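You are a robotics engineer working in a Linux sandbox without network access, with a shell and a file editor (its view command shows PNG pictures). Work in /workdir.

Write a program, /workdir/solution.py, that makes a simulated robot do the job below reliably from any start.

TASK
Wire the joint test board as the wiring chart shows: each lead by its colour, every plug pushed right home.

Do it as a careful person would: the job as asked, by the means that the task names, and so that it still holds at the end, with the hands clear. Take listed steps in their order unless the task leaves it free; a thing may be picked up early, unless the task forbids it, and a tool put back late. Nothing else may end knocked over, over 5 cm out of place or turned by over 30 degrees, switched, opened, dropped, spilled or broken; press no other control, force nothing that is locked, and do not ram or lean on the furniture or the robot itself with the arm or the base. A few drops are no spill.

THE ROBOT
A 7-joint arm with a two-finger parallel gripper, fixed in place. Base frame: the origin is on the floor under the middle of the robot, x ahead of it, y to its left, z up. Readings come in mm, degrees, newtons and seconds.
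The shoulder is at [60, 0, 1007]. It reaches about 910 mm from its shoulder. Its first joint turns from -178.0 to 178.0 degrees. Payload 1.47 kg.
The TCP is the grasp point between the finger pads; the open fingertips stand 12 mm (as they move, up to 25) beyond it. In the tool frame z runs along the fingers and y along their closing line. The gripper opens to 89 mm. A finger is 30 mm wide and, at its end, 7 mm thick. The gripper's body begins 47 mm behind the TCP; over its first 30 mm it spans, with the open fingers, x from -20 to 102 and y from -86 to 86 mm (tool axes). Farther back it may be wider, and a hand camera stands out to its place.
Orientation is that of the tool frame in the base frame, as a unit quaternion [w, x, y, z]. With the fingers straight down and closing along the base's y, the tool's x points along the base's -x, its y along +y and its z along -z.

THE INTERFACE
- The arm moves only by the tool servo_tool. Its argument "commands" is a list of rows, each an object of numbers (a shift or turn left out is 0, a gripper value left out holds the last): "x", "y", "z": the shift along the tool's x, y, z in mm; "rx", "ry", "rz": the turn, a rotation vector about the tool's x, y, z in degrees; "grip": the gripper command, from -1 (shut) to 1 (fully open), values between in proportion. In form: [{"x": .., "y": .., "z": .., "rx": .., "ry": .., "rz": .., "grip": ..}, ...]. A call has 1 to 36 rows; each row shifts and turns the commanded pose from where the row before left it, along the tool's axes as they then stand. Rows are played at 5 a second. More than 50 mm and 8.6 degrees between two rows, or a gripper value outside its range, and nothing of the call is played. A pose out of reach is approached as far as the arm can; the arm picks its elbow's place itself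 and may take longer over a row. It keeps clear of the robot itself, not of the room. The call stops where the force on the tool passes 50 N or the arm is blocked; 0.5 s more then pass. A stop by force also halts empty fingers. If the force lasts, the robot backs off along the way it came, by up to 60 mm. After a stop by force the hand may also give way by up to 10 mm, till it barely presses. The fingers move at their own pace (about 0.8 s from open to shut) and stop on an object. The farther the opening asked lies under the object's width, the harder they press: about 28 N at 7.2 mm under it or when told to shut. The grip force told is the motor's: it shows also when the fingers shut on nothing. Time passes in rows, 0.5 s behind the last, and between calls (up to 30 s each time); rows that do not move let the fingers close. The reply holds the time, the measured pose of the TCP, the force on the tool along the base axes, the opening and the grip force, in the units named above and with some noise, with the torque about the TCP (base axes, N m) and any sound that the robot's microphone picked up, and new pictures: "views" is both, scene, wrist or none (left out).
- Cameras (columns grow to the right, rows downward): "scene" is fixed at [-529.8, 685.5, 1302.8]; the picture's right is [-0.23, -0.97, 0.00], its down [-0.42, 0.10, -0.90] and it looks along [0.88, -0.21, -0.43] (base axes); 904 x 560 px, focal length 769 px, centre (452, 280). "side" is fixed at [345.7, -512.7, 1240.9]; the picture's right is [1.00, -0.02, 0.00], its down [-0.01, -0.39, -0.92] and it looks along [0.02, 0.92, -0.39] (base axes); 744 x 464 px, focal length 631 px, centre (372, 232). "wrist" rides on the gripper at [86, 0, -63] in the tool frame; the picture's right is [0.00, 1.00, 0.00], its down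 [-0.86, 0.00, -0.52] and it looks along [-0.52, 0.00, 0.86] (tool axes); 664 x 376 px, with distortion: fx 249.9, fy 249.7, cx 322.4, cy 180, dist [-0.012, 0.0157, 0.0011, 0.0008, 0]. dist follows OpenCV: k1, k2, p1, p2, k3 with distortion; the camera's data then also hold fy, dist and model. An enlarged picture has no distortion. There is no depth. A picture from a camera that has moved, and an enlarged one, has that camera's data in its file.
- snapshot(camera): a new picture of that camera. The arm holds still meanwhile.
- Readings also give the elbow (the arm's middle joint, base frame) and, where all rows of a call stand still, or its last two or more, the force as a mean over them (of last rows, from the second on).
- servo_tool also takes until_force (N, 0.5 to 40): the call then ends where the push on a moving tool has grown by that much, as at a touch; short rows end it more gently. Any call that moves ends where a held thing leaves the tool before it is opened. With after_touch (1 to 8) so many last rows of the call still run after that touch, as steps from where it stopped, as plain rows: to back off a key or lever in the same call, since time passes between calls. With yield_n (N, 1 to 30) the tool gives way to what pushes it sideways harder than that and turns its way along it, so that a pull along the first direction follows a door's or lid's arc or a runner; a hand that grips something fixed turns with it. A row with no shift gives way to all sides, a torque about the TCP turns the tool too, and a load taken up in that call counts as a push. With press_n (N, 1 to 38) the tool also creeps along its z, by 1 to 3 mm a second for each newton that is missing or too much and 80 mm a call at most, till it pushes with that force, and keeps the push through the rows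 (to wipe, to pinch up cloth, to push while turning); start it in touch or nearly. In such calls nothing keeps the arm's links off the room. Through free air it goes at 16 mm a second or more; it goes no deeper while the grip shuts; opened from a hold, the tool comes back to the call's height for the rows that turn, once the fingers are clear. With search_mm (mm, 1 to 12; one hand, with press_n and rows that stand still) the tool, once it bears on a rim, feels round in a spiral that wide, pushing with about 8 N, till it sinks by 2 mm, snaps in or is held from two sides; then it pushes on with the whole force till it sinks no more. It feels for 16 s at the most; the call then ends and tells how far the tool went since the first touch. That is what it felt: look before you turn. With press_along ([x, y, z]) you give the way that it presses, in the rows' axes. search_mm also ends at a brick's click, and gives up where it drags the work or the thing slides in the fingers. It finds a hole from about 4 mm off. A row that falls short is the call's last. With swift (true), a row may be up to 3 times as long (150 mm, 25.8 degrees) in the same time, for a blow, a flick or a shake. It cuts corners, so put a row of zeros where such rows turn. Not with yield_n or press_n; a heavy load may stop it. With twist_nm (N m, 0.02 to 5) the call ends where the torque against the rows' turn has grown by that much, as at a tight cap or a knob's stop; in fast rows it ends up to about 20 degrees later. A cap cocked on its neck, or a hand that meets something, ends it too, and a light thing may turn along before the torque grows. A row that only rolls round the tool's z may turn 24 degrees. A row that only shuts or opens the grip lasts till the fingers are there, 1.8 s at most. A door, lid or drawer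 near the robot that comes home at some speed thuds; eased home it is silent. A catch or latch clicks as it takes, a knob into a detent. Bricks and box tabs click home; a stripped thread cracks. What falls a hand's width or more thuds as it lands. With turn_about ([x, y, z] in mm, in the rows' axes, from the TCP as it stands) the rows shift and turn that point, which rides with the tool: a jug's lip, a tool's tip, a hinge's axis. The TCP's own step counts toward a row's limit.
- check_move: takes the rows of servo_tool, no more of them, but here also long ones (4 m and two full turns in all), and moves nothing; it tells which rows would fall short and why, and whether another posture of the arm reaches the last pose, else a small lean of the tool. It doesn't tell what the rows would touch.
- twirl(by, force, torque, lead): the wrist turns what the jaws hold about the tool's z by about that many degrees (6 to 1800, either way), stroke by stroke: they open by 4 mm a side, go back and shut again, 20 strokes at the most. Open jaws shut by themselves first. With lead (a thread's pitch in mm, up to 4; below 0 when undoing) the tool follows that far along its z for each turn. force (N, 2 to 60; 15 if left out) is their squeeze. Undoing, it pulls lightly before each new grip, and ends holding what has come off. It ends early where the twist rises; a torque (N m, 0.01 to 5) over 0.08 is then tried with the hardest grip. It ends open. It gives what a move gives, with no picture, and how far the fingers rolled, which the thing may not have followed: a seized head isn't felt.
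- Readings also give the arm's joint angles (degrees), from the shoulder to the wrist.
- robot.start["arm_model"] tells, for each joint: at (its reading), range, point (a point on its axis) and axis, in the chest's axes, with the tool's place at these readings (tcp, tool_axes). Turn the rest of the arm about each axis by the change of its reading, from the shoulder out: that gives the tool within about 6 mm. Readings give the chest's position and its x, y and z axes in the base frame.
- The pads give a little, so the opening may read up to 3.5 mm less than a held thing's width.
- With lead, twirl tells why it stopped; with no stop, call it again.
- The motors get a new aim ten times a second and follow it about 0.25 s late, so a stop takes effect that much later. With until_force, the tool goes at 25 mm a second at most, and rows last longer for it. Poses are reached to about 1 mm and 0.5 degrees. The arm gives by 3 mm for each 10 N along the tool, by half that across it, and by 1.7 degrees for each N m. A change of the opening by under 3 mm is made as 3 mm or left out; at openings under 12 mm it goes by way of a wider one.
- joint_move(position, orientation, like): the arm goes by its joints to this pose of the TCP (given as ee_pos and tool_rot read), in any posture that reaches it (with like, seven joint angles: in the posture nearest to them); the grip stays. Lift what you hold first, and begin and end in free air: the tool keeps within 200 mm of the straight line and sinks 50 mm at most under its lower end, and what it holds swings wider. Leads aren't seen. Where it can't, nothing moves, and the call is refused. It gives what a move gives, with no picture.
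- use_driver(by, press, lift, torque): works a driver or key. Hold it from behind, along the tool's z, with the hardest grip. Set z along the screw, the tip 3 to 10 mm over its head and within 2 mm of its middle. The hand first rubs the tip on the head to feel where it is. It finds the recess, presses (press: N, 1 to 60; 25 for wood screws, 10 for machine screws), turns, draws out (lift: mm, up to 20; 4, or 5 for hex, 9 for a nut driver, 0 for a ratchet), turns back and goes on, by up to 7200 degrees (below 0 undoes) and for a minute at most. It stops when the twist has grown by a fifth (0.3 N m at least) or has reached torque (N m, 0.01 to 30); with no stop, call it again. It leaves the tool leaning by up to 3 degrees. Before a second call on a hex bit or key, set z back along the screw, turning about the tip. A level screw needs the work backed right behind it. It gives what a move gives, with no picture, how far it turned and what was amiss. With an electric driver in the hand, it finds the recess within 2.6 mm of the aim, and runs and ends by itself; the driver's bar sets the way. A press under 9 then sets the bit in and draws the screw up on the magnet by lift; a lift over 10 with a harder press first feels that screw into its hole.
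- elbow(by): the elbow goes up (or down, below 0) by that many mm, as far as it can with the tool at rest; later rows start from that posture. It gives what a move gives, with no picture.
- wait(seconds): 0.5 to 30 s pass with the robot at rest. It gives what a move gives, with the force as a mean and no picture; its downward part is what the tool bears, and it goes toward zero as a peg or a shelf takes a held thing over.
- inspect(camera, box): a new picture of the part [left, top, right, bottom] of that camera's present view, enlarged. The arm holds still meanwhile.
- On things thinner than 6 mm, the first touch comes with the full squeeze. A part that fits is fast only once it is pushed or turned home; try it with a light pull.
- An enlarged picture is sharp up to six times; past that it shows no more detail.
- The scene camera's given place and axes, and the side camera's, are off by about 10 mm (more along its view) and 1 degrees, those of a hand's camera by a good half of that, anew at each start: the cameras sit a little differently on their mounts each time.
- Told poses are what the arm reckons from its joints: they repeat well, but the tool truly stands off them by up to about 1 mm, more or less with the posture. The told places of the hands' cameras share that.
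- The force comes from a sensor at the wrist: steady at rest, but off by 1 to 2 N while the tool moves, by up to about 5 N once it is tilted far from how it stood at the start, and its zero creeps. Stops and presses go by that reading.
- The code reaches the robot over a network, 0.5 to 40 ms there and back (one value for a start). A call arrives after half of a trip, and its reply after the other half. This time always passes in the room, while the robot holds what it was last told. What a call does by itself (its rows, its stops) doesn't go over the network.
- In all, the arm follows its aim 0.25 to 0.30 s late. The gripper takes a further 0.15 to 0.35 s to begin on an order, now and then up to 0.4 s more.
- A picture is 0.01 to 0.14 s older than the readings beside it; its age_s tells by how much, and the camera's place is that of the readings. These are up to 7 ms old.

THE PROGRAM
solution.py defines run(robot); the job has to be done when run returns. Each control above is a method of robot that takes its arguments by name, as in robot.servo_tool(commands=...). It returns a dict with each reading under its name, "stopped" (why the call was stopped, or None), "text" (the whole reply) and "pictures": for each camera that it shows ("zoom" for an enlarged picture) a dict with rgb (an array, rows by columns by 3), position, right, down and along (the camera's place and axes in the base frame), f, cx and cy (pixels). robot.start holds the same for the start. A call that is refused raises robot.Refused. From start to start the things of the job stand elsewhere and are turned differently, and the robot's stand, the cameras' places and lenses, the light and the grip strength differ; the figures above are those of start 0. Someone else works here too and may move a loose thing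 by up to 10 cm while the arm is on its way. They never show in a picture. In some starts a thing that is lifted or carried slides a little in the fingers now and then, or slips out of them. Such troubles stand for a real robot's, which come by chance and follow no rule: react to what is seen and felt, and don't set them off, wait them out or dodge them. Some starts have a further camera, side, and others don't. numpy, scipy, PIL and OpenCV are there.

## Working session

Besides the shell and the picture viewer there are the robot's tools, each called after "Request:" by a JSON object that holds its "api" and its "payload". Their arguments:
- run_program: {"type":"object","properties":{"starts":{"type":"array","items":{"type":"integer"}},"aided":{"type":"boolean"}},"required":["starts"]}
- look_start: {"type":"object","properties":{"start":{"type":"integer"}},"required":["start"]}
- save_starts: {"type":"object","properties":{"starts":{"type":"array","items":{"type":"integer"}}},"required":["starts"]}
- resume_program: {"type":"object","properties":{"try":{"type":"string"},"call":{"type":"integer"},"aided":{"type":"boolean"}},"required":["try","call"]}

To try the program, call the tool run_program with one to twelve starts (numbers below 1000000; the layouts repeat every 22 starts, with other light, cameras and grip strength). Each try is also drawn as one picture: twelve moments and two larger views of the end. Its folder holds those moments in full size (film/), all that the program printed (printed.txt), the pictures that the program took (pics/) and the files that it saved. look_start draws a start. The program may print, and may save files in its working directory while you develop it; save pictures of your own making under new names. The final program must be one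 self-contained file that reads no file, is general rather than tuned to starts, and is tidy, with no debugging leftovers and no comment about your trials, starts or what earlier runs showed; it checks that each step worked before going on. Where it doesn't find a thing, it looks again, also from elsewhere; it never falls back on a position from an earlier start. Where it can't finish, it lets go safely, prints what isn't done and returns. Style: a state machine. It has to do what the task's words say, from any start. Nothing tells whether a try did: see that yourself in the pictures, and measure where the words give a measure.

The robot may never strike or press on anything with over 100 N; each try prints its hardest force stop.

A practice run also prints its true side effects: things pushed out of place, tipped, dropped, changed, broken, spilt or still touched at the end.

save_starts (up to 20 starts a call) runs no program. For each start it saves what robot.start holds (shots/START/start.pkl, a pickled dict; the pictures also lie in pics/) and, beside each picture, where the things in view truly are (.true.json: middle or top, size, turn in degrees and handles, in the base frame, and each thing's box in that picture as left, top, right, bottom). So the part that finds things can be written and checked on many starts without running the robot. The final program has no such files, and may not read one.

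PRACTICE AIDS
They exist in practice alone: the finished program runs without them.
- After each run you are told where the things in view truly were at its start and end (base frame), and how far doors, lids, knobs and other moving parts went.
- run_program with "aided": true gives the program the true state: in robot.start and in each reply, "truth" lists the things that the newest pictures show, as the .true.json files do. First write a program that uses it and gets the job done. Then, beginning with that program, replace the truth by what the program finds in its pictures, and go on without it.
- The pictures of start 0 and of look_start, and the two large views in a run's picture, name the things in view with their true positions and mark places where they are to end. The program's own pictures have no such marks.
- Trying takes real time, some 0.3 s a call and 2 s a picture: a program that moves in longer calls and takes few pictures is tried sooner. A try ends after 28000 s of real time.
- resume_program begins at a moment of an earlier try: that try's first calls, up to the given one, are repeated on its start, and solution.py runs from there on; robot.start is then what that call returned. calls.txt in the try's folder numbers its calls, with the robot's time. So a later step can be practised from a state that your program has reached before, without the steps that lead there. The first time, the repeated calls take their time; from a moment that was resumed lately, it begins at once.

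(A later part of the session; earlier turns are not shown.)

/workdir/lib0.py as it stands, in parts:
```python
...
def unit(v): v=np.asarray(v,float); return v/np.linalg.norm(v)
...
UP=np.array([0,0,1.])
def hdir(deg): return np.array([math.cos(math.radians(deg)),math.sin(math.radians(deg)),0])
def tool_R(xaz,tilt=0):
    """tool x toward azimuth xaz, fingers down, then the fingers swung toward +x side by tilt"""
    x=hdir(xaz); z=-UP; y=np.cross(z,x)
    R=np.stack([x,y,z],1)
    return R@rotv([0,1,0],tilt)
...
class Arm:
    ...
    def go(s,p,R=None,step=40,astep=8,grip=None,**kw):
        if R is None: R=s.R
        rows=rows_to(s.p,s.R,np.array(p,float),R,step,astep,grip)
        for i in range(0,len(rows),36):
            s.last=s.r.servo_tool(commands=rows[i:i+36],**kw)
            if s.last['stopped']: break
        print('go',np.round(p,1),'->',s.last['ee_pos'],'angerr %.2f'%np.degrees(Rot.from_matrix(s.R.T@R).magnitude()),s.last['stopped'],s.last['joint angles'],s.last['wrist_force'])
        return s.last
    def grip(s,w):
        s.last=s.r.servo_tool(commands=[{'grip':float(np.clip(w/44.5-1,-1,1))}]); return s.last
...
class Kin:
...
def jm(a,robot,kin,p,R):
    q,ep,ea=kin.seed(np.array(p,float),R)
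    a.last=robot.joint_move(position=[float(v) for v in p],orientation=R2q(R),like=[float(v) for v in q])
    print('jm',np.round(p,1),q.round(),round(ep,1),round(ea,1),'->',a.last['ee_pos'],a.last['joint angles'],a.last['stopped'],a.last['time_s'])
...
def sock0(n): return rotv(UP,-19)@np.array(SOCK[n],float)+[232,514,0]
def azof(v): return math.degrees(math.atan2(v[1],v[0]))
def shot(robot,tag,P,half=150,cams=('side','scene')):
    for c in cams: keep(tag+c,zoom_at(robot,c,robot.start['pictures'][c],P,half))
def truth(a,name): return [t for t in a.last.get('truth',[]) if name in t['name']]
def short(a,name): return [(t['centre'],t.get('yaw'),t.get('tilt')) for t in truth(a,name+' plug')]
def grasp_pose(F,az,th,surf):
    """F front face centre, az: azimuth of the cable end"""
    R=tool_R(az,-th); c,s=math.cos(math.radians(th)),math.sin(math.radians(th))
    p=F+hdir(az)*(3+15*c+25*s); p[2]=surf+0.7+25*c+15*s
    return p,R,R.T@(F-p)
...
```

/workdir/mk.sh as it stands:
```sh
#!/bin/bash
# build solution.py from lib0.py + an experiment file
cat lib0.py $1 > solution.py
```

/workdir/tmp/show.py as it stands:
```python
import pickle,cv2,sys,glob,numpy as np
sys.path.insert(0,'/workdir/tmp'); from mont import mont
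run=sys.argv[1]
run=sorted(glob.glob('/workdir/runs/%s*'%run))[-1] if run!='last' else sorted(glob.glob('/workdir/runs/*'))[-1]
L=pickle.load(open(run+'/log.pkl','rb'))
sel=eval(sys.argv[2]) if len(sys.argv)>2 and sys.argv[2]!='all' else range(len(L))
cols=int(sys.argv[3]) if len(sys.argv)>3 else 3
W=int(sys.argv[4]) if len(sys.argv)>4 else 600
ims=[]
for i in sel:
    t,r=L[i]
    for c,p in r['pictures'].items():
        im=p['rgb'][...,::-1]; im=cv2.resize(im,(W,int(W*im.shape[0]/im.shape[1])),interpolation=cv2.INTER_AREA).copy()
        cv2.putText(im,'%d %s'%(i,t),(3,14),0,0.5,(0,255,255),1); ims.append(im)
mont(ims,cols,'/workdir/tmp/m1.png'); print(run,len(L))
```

View /workdir/tmp/m1.png

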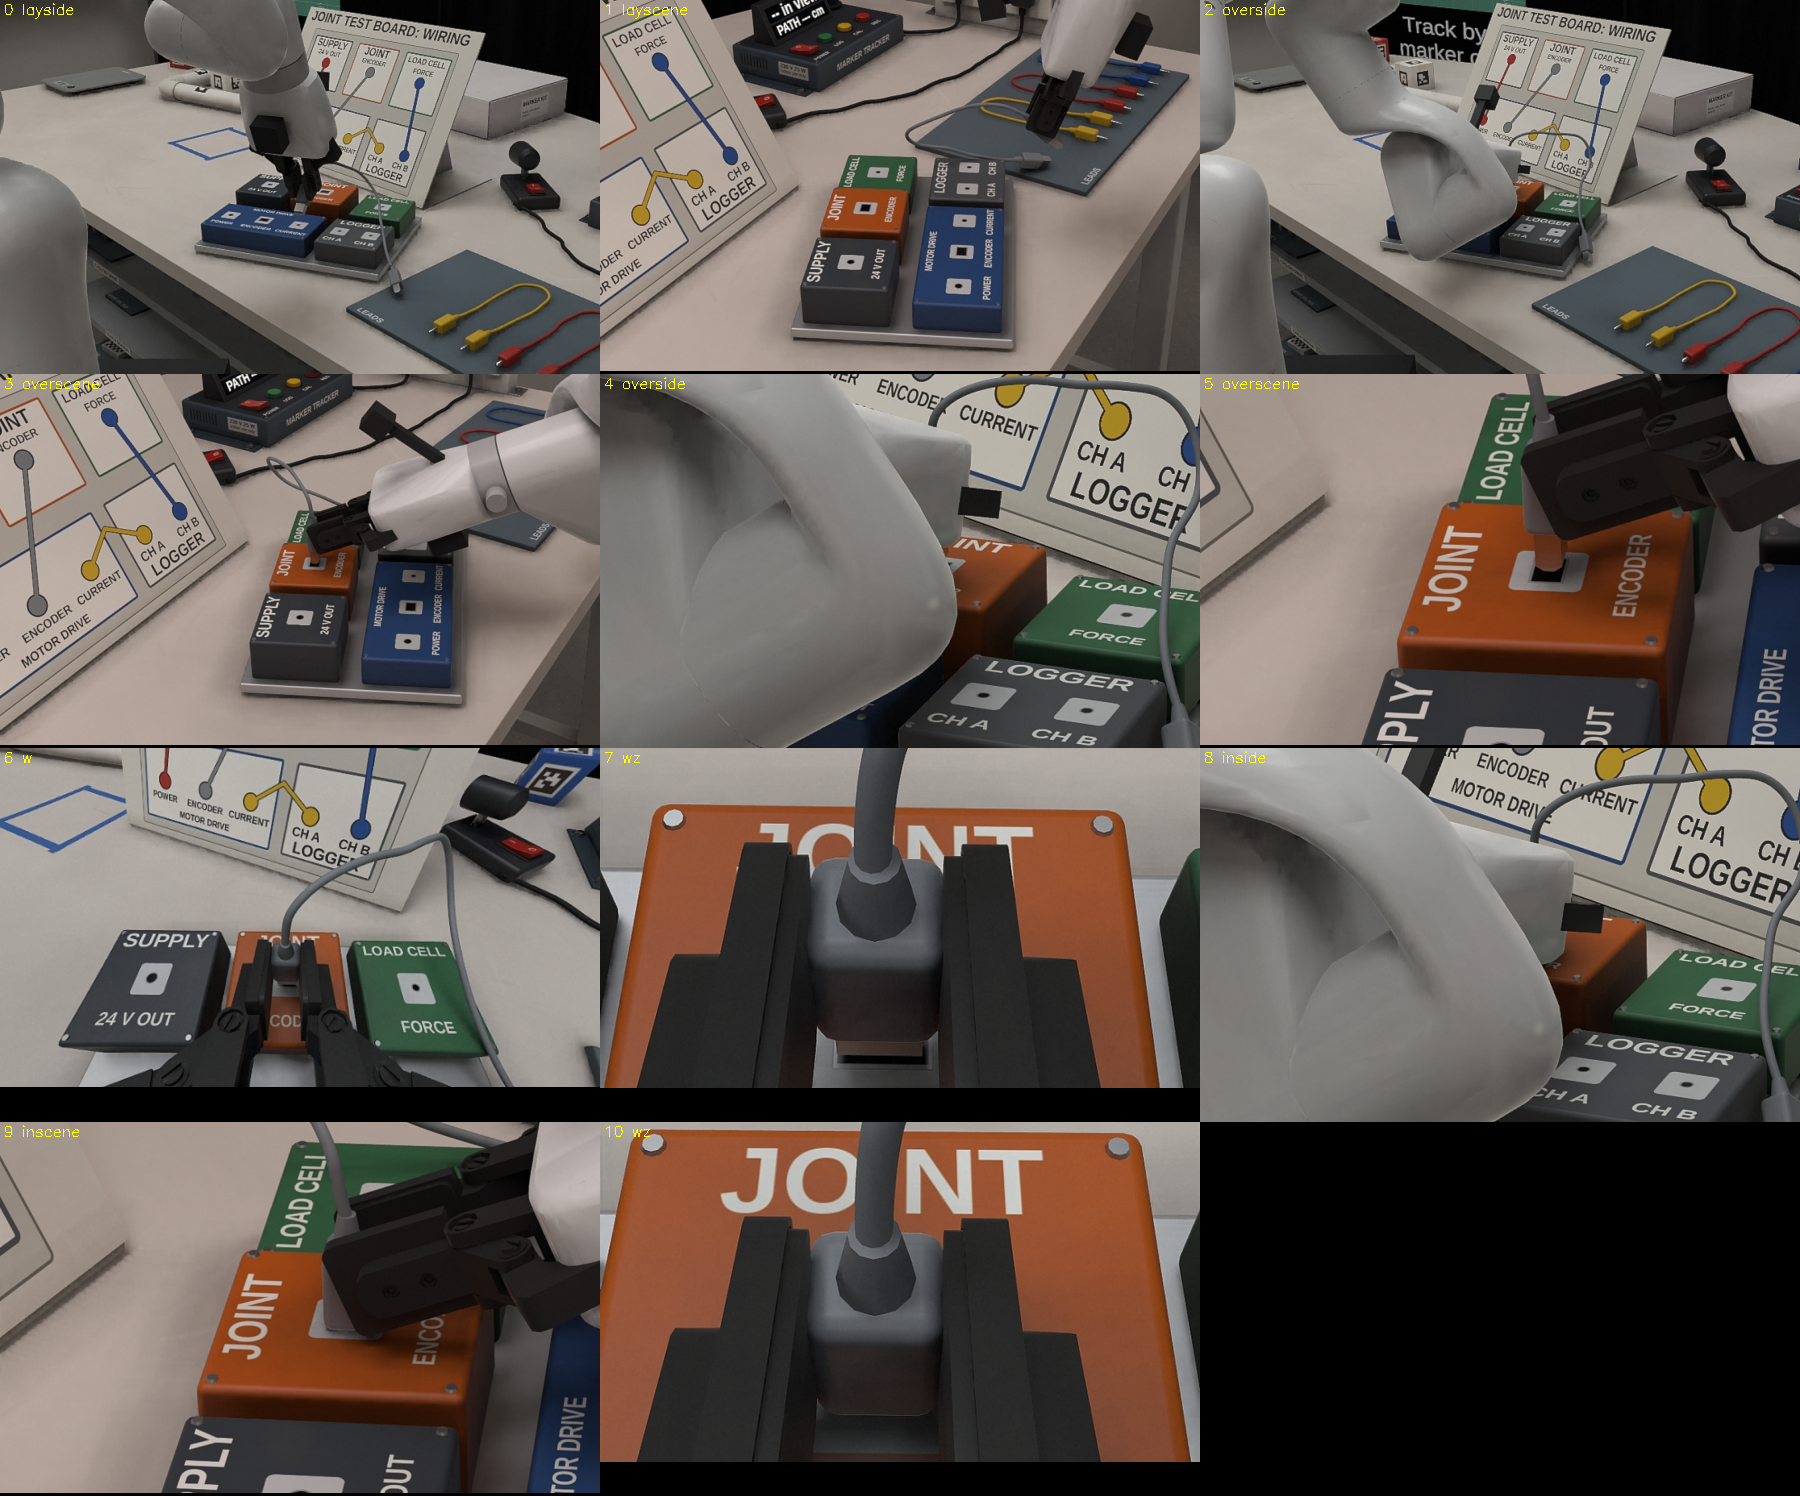

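```bash
cd /workdir; cat >> lib0.py <<'E'
PIN=dict(grey=14,yellow=15,blue=15,red=10)
def extra(r): return [l for l in r['text'].split('\n') if l.split(':')[0] not in ('time_s','ee_pos','tool_rot','wrist_force','wrist_torque','width','grip_force','joint angles','elbow','chest position','chest axes',"joints allow a turn about the tool's z of")]
def insert(a,robot,S,Ri,Ft,col,off=(0,0,0),n=28):
    tgt=S+[0,0,PIN[col]+3]-Ri@Ft+off
    a.go(tgt+[0,0,12],Ri,step=15); a.go(tgt,Ri,step=10)
    d=Ri.T@(-UP)
    a.last=robot.servo_tool(commands=[{}]*4,press_n=n,press_along=[float(v) for v in d],search_mm=4)
    print('press',(a.p+a.R@Ft-S).round(1),a.last['wrist_force'],a.last['time_s'],extra(a.last))
def release(a,robot,Ri):
    f=a.last['wrist_force'][2]
    a.go(a.p+[0,0,0.5],a.R); print(a.last['wrist_force'])
    a.grip(32); 
    a.go(a.p-Ri[:,2]*45+[0,0,10],step=15)
E
cat > e5.py <<'E'
def run(robot):
    a=Arm(robot); kin=Kin(robot.start)
    Bx,By=hdir(-19),hdir(71); B=np.array([232,514,0.])
    th=24
    for col,C,sn,spot,iaz in [('grey',[343,316,765.],'enc',(90,-150),71),('yellow',[408,248,765.],'cha',(230,-110),50),('blue',[538,113,765.],'force',(270,40),71),('red',[474,182,765.],'pow',(30,-160),71)]:
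        print('=====',col)
        ax=-hdir(44); F=np.array(C)+ax*(18-PIN[col]/2)
        p,R,Ft=grasp_pose(F,44,th,758)
        jm(a,robot,kin,p+[0,0,200],R); a.grip(34)
        a.go(p+[0,0,10],R);a.go(p,R); a.grip(0); print('width',a.last['width'])
        Ri=tool_R(iaz,90-th); S=sock0(sn)
        a.go(p+[0,0,330],tool_R(44,0),step=25)
        sp=B+Bx*spot[0]+By*spot[1]; d=unit((S-sp)*[1,1,0]); az=azof(d)
        Rl=tool_R(iaz,10)
        a.go(sp-hdir(iaz)*60+[0,0,1090],Rl,step=25); a.last=robot.wait(seconds=2); print(short(a,col))
        a.go(sp-hdir(iaz)*60+[0,0,1040],Rl,step=15); print(short(a,col))
        a.go(sp+d*90-hdir(iaz)*30+[0,0,940],tool_R(iaz,35),step=15); print(short(a,col))
        shot(robot,'lay',B+[0,0,830],250,['scene'])
        insert(a,robot,S,Ri,Ft,col); print(short(a,col))
        shot(robot,'in',B+[0,0,830],250,['scene'])
        release(a,robot,Ri)
        a.go(a.p+[0,0,200],tool_R(iaz,35)); a.last=robot.wait(seconds=1);print(short(a,col),[(np.array(t[0])-B)@np.stack([Bx,By,UP],1) for t in short(a,col)])
        shot(robot,'out',B+[0,0,830],250); 
E
./mk.sh e5.py
```

```text
(no output)
```

Request:
{"api": "run_program", "payload": {"starts": [0], "aided": true}}

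```text
start 0: the program ran to its end; ended at 145 s after 88 calls; force stops 0; side effects: none; picture: runs/009_start0/film.png
truly, at the start (base frame, mm): red lead middle [560.0, 231.0, 761.0]; red plug middle [474.0, 182.0, 765.0], turned -46.0 degrees; red plug middle [508.0, 147.0, 765.0], turned -46.0 degrees; grey lead middle [430.0, 367.0, 761.0]; grey plug middle [343.0, 316.0, 765.0], turned -46.0 degrees; grey plug middle [376.0, 282.0, 765.0], turned -46.0 degrees; yellow lead middle [495.0, 299.0, 761.0]; yellow plug middle [408.0, 248.0, 765.0], turned -46.0 degrees; yellow plug middle [441.0, 214.0, 765.0], turned -46.0 degrees; blue lead middle [625.0, 164.0, 761.0]; blue plug middle [538.0, 113.0, 765.0], turned -46.0 degrees; blue plug middle [571.0, 78.0, 765.0], turned -46.0 degrees; kitting board middle [505.0, 244.0, 754.0], turned -46.0 degrees
truly, at the end (base frame, mm): red lead middle [194.0, 492.0, 842.0]; red plug middle [116.0, 501.0, 807.0], turned -18.0 degrees; red plug middle [201.0, 386.0, 766.0], turned 1.0 degrees; grey lead middle [252.0, 489.0, 838.0]; grey plug middle [167.0, 484.0, 805.0], turned -20.0 degrees; grey plug middle [290.0, 379.0, 769.0], turned 4.0 degrees; yellow lead middle [346.0, 485.0, 797.0]; yellow plug middle [276.0, 445.0, 805.0], turned -41.0 degrees; yellow plug middle [409.0, 384.0, 766.0], turned 16.0 degrees; blue lead middle [398.0, 579.0, 801.0]; blue plug middle [337.0, 531.0, 810.0], turned -17.0 degrees; blue plug middle [498.0, 500.0, 757.0], turned 65.0 degrees; joint test board middle [232.0, 514.0, 777.0], turned -19.0 degrees
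truly, parts that move: test lamp switch turns from -7 (shut) to 7 (open) degrees: 7 at the start, 7 to 7 on the way, 7 at the end; tracker power switch turns from -7 (shut) to 7 (open) degrees: -7 at the start, -7 to -7 on the way, -7 at the end
 810.0], -17.0, 2), ([498.0, 500.0, 757.0], 65.0, 90)] [array([ 93.74479181,  50.258472  , 810.        ]), array([256.06589527,  73.36386903, 757.        ])]
===== red
jm [484.  191.6 987.6] [ 26.  18.   2.  89.  -7.  96. -15.] 0.0 0.0 -> [484.0, 191.6, 987.8] [26.2, 17.9, 1.9, 89.1, -7.0, 96.0, -15.0] None 112.8
go [484.  191.6 797.6] -> [483.8, 192.3, 798.9] angerr 0.10 None [25.5, 29.6, 2.3, 104.3, -8.2, 69.4, -11.7] [0.0, -0.3, 0.5]
go [484.  191.6 787.6] -> [484.2, 191.4, 786.6] angerr 0.06 None [25.4, 30.8, 2.2, 104.5, -8.4, 68.0, -11.6] [0.4, 0.0, 0.8]
width 14.0
go [ 484.   191.6 1117.6] -> [484.5, 190.9, 1117.3] angerr 0.35 None [21.0, -1.4, 3.1, 93.7, 0.1, 88.0, -19.9] [0.1, 0.1, -0.2]
go [ 188.7  296.2 1090. ] -> [188.5, 296.0, 1089.0] angerr 0.29 None [40.0, -41.4, 17.3, 132.9, 14.7, 77.6, -18.7] [-0.2, 0.3, -0.5]
[([189.0, 297.0, 1063.0], -19.0, 56), ([196.0, 367.0, 792.0], 144.0, 5)]
go [ 188.7  296.2 1040. ] -> [189.4, 296.5, 1040.2] angerr 0.51 None [40.7, -42.3, 18.8, 141.3, 15.9, 69.9, -19.6] [-0.4, 0.0, -0.1]
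[([190.0, 298.0, 1014.0], -19.0, 56), ([207.0, 370.0, 772.0], 133.0, 18)]
go [151.  401.1 940. ] -> [151.0, 400.4, 939.5] angerr 0.35 None [51.8, -29.9, 33.5, 160.9, 36.1, 12.6, -17.6] [-0.1, 0.6, -0.3]
[([155.0, 412.0, 916.0], -19.0, 32), ([208.0, 382.0, 764.0], 76.0, 56)]
go [109.1 479.5 845.9] -> [109.1, 480.1, 846.2] angerr 0.39 None [76.1, 35.4, 21.8, 152.8, 27.1, -77.1, -9.4] [-1.2, 0.9, -0.7]
go [109.1 479.5 833.9] -> [109.6, 479.4, 833.7] angerr 0.29 None [76.1, 38.3, 21.2, 151.9, 25.8, -78.8, -8.6] [-0.9, 1.2, -0.7]
press [-0.4  1.6 -0.4] [-1.4, 0.3, 0.2] 137.5 ['mean force: [-2.04, -0.2, 9.43]', 'the tool went since the first touch: [-0.3, -1.1, -8.2]', 'heard: snap', 'stopped in row 4: it sank and bears again, or is held from two sides; the commanded pose is now the measured one']
[([116.0, 501.0, 807.0], -18.0, 3), ([201.0, 386.0, 766.0], 1.0, 51)]
go [108.5 479.4 819.5] -> [108.5, 479.3, 819.0] angerr 0.20 None [77.0, 45.8, 18.8, 149.1, 22.0, -86.9, -7.5] [-1.2, 1.2, -0.5]
[-1.2, 1.2, -0.5]
go [ 95.1 440.4 847.2] -> [95.6, 440.5, 847.7] angerr 0.00 None [77.2, 39.5, 22.5, 158.3, 26.3, -89.7, -5.8] [-1.1, 1.3, -0.6]
go [  95.6  440.5 1047.7] -> [95.2, 440.7, 1047.5] angerr 0.21 None [39.9, -41.6, 43.9, 143.7, 34.4, 36.4, -8.9] [-0.8, 0.7, -0.1]
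[([116.0, 501.0, 807.0], -18.0, 3), ([201.0, 386.0, 766.0], 1.0, 51)] [array([-105.44776876,  -50.0576474 ,  807.        ]), array([  12.36164793, -131.11899046,  766.        ])]
```

```bash
cd /workdir; python3 tmp/show.py last all 4 480; cat $(ls -d runs/* | tail -1)/printed.txt | cut -c1-400 | grep -v -E "^go.*angerr 0.* None" 
```

```text
/workdir/runs/009_start0 16
===== grey
jm [354.4 327.  987.6] [48. 14. -0. 95.  1. 95.  3.] 0.0 0.0 -> [354.4, 327.3, 988.0] [45.6, 13.9, 2.0, 94.5, 0.8, 95.6, 3.4] None 3.9
width 16.1
[([249.0, 286.0, 1061.0], -19.0, 63), ([226.0, 362.0, 780.0], 150.0, 10)]
[([248.0, 284.0, 1011.0], -19.0, 64), ([306.0, 359.0, 774.0], 128.0, 31)]
[([208.0, 398.0, 913.0], -19.0, 39), ([302.0, 368.0, 770.0], 68.0, 51)]
press [0.3 1.3 1.2] [-1.5, 0.6, 0.5] 28.6 ['mean force: [-1.44, -0.28, 10.21]', 'the tool went since the first touch: [-2.0, -4.2, -12.7]', 'heard: snap', 'stopped in row 4: it sank and bears again, or is held from two sides; the commanded pose is now the measured one']
[([167.0, 484.0, 805.0], -19.0, 1), ([289.0, 379.0, 769.0], 4.0, 47)]
[-1.3, 0.8, 0.3]
[([167.0, 484.0, 805.0], -20.0, 1), ([289.0, 379.0, 769.0], 4.0, 47)] [array([-51.69166278, -49.52748731, 805.        ]), array([  97.84625966, -109.0876229 ,  769.        ])]
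===== yellow
jm [419.8 259.4 987.6] [37. 14.  1. 94. -3. 96. -6.] 0.0 0.0 -> [419.6, 258.9, 987.8] [36.7, 14.2, 0.6, 94.1, -2.8, 95.4, -6.0] None 40.1
width 14.0
[([375.0, 289.0, 1062.0], -40.0, 56), ([445.0, 340.0, 795.0], 118.0, 4)]
[([375.0, 288.0, 1013.0], -40.0, 56), ([442.0, 345.0, 782.0], 112.0, 20)]
[([331.0, 377.0, 915.0], -40.0, 31), ([437.0, 359.0, 770.0], 83.0, 64)]
press [ 1.6 -0.4 -0.7] [-1.0, 0.5, 0.9] 63.4 ['mean force: [-1.32, -0.55, 8.71]', 'the tool went since the first touch: [-0.8, -1.0, -11.5]', 'heard: snap', 'stopped in row 4: it sank and bears again, or is held from two sides; the commanded pose is now the measured one']
[([276.0, 445.0, 805.0], -41.0, 2), ([421.0, 360.0, 768.0], 22.0, 75)]
[-0.5, 1.1, 0.1]
[([276.0, 445.0, 805.0], -41.0, 1), ([421.0, 360.0, 768.0], 21.0, 76)] [array([ 64.06701998, -50.91578292, 805.        ]), array([228.84050657, -84.07747945, 768.        ])]
===== blue
jm [549.8 124.4 987.6] [ 18.  25.   2.  79. -11.  98. -24.] 0.1 0.0 -> [549.7, 124.0, 987.4] [16.6, 25.4, 3.4, 78.7, -11.1, 98.0, -23.5] None 74.6
width 14.0
[([481.0, 407.0, 1062.0], -20.0, 56), ([512.0, 477.0, 785.0], 139.0, 3)]
[([481.0, 405.0, 1011.0], -19.0, 58), ([514.0, 484.0, 774.0], 126.0, 22)]
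[([411.0, 480.0, 913.0], -19.0, 33), ([505.0, 495.0, 762.0], 104.0, 65)]
press [ 2.7 -0.2  7.4] [-0.3, 2.1, 1.2] 101.7 ['mean force: [0.04, 1.98, 8.45]', 'the tool went since the first touch: [4.5, -1.1, -8.2]', 'stopped in row 4: it sank and bears again, or is held from two sides; the commanded pose is now the measured one']
[([337.0, 532.0, 810.0], -17.0, 4), ([498.0, 500.0, 757.0], 67.0, 90)]
[-0.4, 1.8, 1.2]
[([337.0, 531.0, 810.0], -17.0, 2), ([498.0, 500.0, 757.0], 65.0, 90)] [array([ 93.74479181,  50.258472  , 810.        ]), array([256.06589527,  73.36386903, 757.        ])]
===== red
jm [484.  191.6 987.6] [ 26.  18.   2.  89.  -7.  96. -15.] 0.0 0.0 -> [484.0, 191.6, 987.8] [26.2, 17.9, 1.9, 89.1, -7.0, 96.0, -15.0] None 112.8
width 14.0
[([189.0, 297.0, 1063.0], -19.0, 56), ([196.0, 367.0, 792.0], 144.0, 5)]
[([190.0, 298.0, 1014.0], -19.0, 56), ([207.0, 370.0, 772.0], 133.0, 18)]
[([155.0, 412.0, 916.0], -19.0, 32), ([208.0, 382.0, 764.0], 76.0, 56)]
press [-0.4  1.6 -0.4] [-1.4, 0.3, 0.2] 137.5 ['mean force: [-2.04, -0.2, 9.43]', 'the tool went since the first touch: [-0.3, -1.1, -8.2]', 'heard: snap', 'stopped in row 4: it sank and bears again, or is held from two sides; the commanded pose is now the measured one']
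[([116.0, 501.0, 807.0], -18.0, 3), ([201.0, 386.0, 766.0], 1.0, 51)]
[-1.2, 1.2, -0.5]
[([116.0, 501.0, 807.0], -18.0, 3), ([201.0, 386.0, 766.0], 1.0, 51)] [array([-105.44776876,  -50.0576474 ,  807.        ]), array([  12.36164793, -131.11899046,  766.        ])]
```

View /workdir/tmp/m1.png

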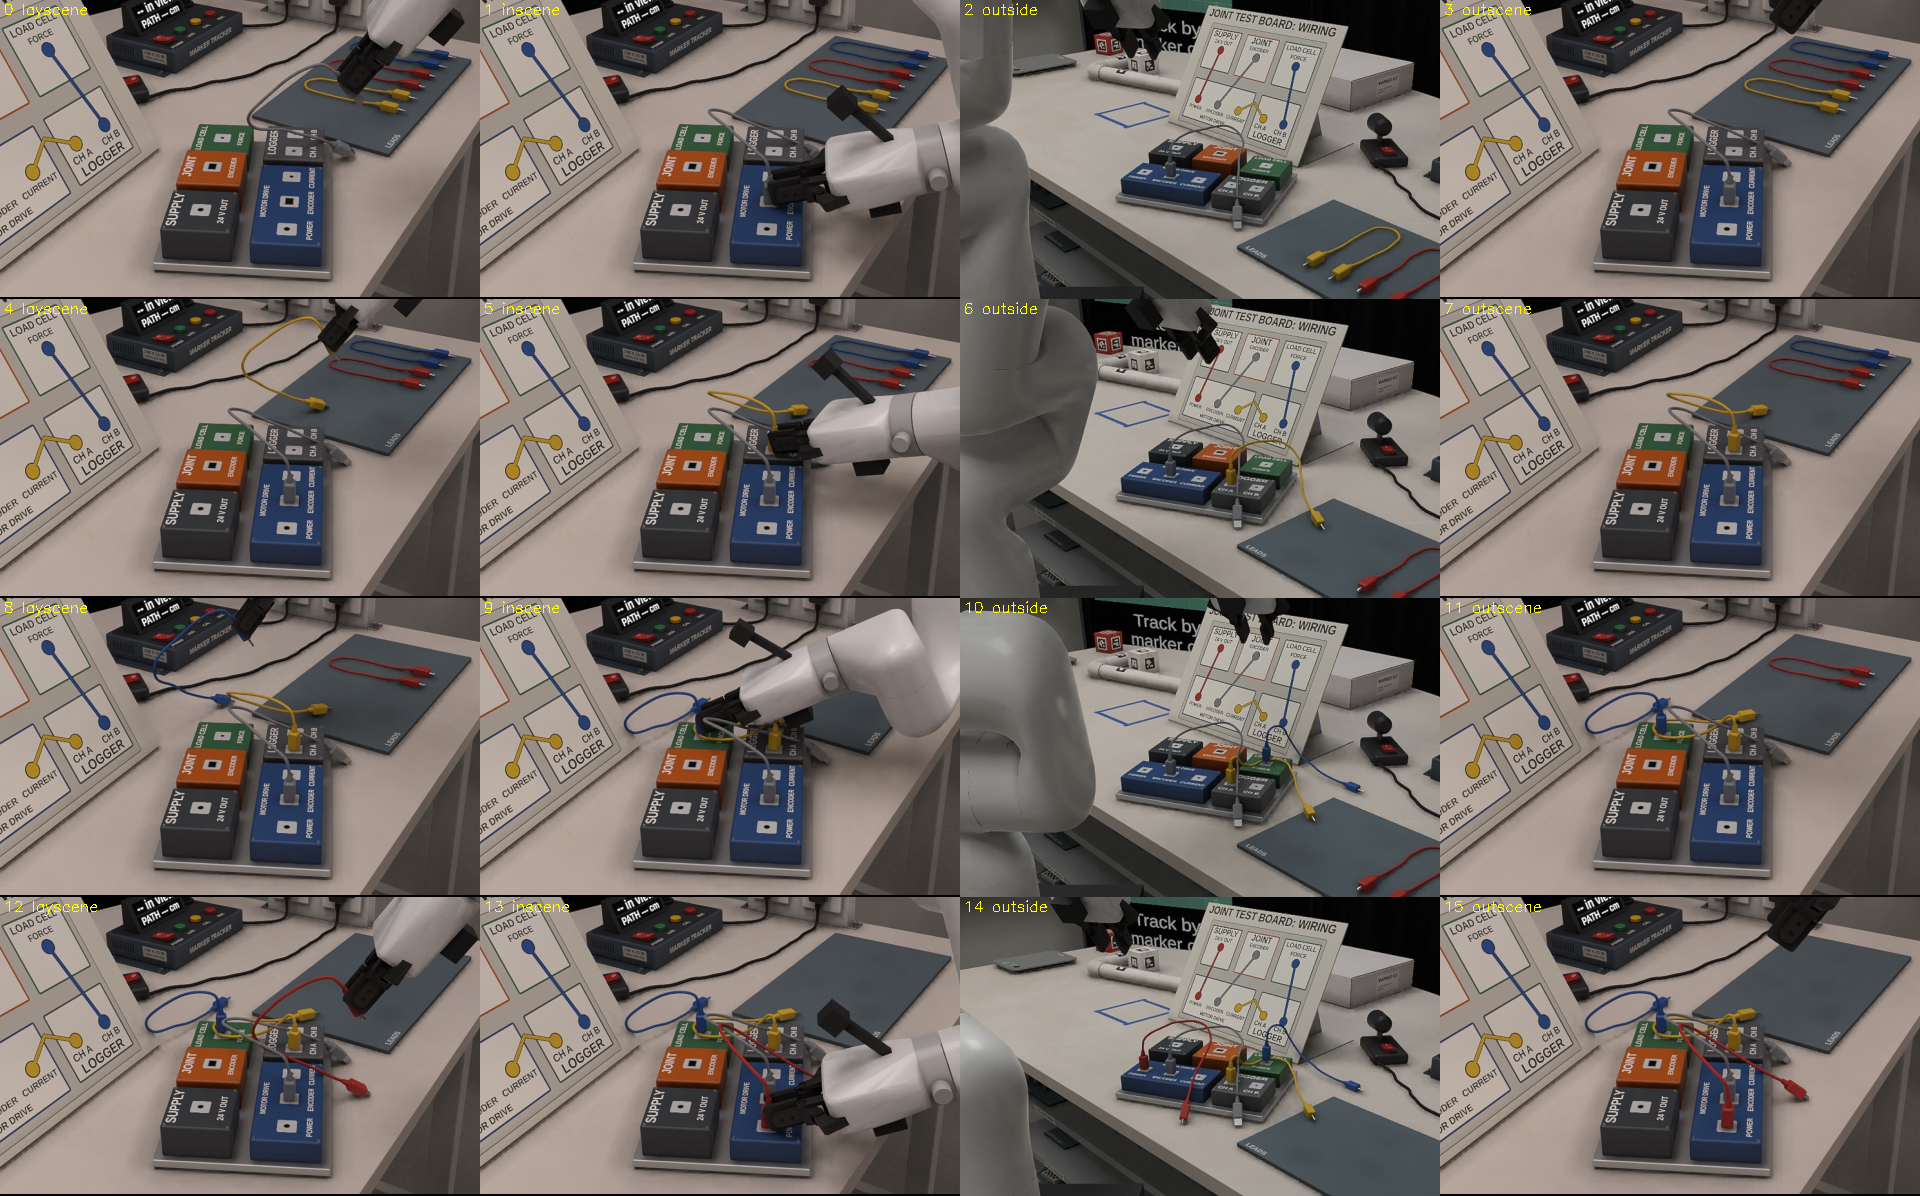

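```bash
cd /workdir; cat > e6.py <<'E'
import io,contextlib
def run(robot):
    a=Arm(robot); kin=Kin(robot.start)
    T0={}
    def quiet(f,*x,**k):
        with contextlib.redirect_stdout(io.StringIO()): f(*x,**k)
        e=[l for l in extra(a.last) if not l.startswith('mean')]
        if e: print('   !',a.last['time_s'],e)
    first={(t['name'],i):t['centre'] for i,t in enumerate(robot.start['truth']) if 'centre' in t}
    mat=np.mean([t['centre'] for t in robot.start['truth'] if t['name'].endswith(' lead')],0)
    quiet(jm,a,robot,kin,mat-hdir(45)*80+[0,0,260],tool_R(45,25))
    a.last=robot.servo_tool(commands=[{}],views='both')
    def moved(tag):
        for t in a.last['truth']:
            old=[c for (n,i),c in first.items() if n==t['name']]
            if old and 'centre' in t and min(np.linalg.norm(np.subtract(c,t['centre'])) for c in old)>6 and t['name'].split()[0] not in done: print(tag,'MOVED',t['name'],t['centre'],t.get('yaw'),old)
    done=[]; moved('look')
    for col in ['grey','yellow','red','grey','yellow','red']:
        ps=[t for t in truth(a,col+' plug') if t['tilt']>80]
        if not ps: print('none',col); continue
        t=max(ps,key=lambda t:t['centre'][1]); az=t['yaw']+90
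        if abs(az-45)>80: print('turned',t); continue
        F=np.array(t['centre'])-hdir(az)*(18-PIN[col]/2)
        p,R,Ft=grasp_pose(F,az,22,t['centre'][2]-7)
        quiet(a.go,p+[0,0,100],R); quiet(a.grip,34); moved('above')
        quiet(a.go,p+[0,0,10],R);quiet(a.go,p,R); moved('down'); quiet(a.grip,0); done.append(col)
        out=[]
        def rel():
            t=min(truth(a,col+' plug'),key=lambda t:np.linalg.norm(t['centre']-a.p))
            tilt=math.degrees(math.acos(-(a.R@np.array([-math.cos(math.radians(22)),0,math.sin(math.radians(22))]))[2]))
            out.append(([int(round(v)) for v in a.R.T@(t['centre']-a.p)],round(t['tilt']-tilt),a.last['width']))
        rel()
        quiet(a.go,p+[0,0,120],R,step=25); rel()
        quiet(a.go,p+hdir(az)*120+[0,0,150],tool_R(az,30),step=25); rel()
        quiet(a.go,p+[0,0,120],R,step=25); rel()
        quiet(a.go,p+[0,0,3],R,step=25); rel()
        print(col,a.last['time_s'],out if any(np.abs(np.subtract(o[0],out[0][0])).max()>1 or abs(o[1])>2 for o in out) else 'steady')
        quiet(a.grip,34); quiet(a.go,p+[0,0,100],R)
E
./mk.sh e6.py
```

```text
(no output)
```

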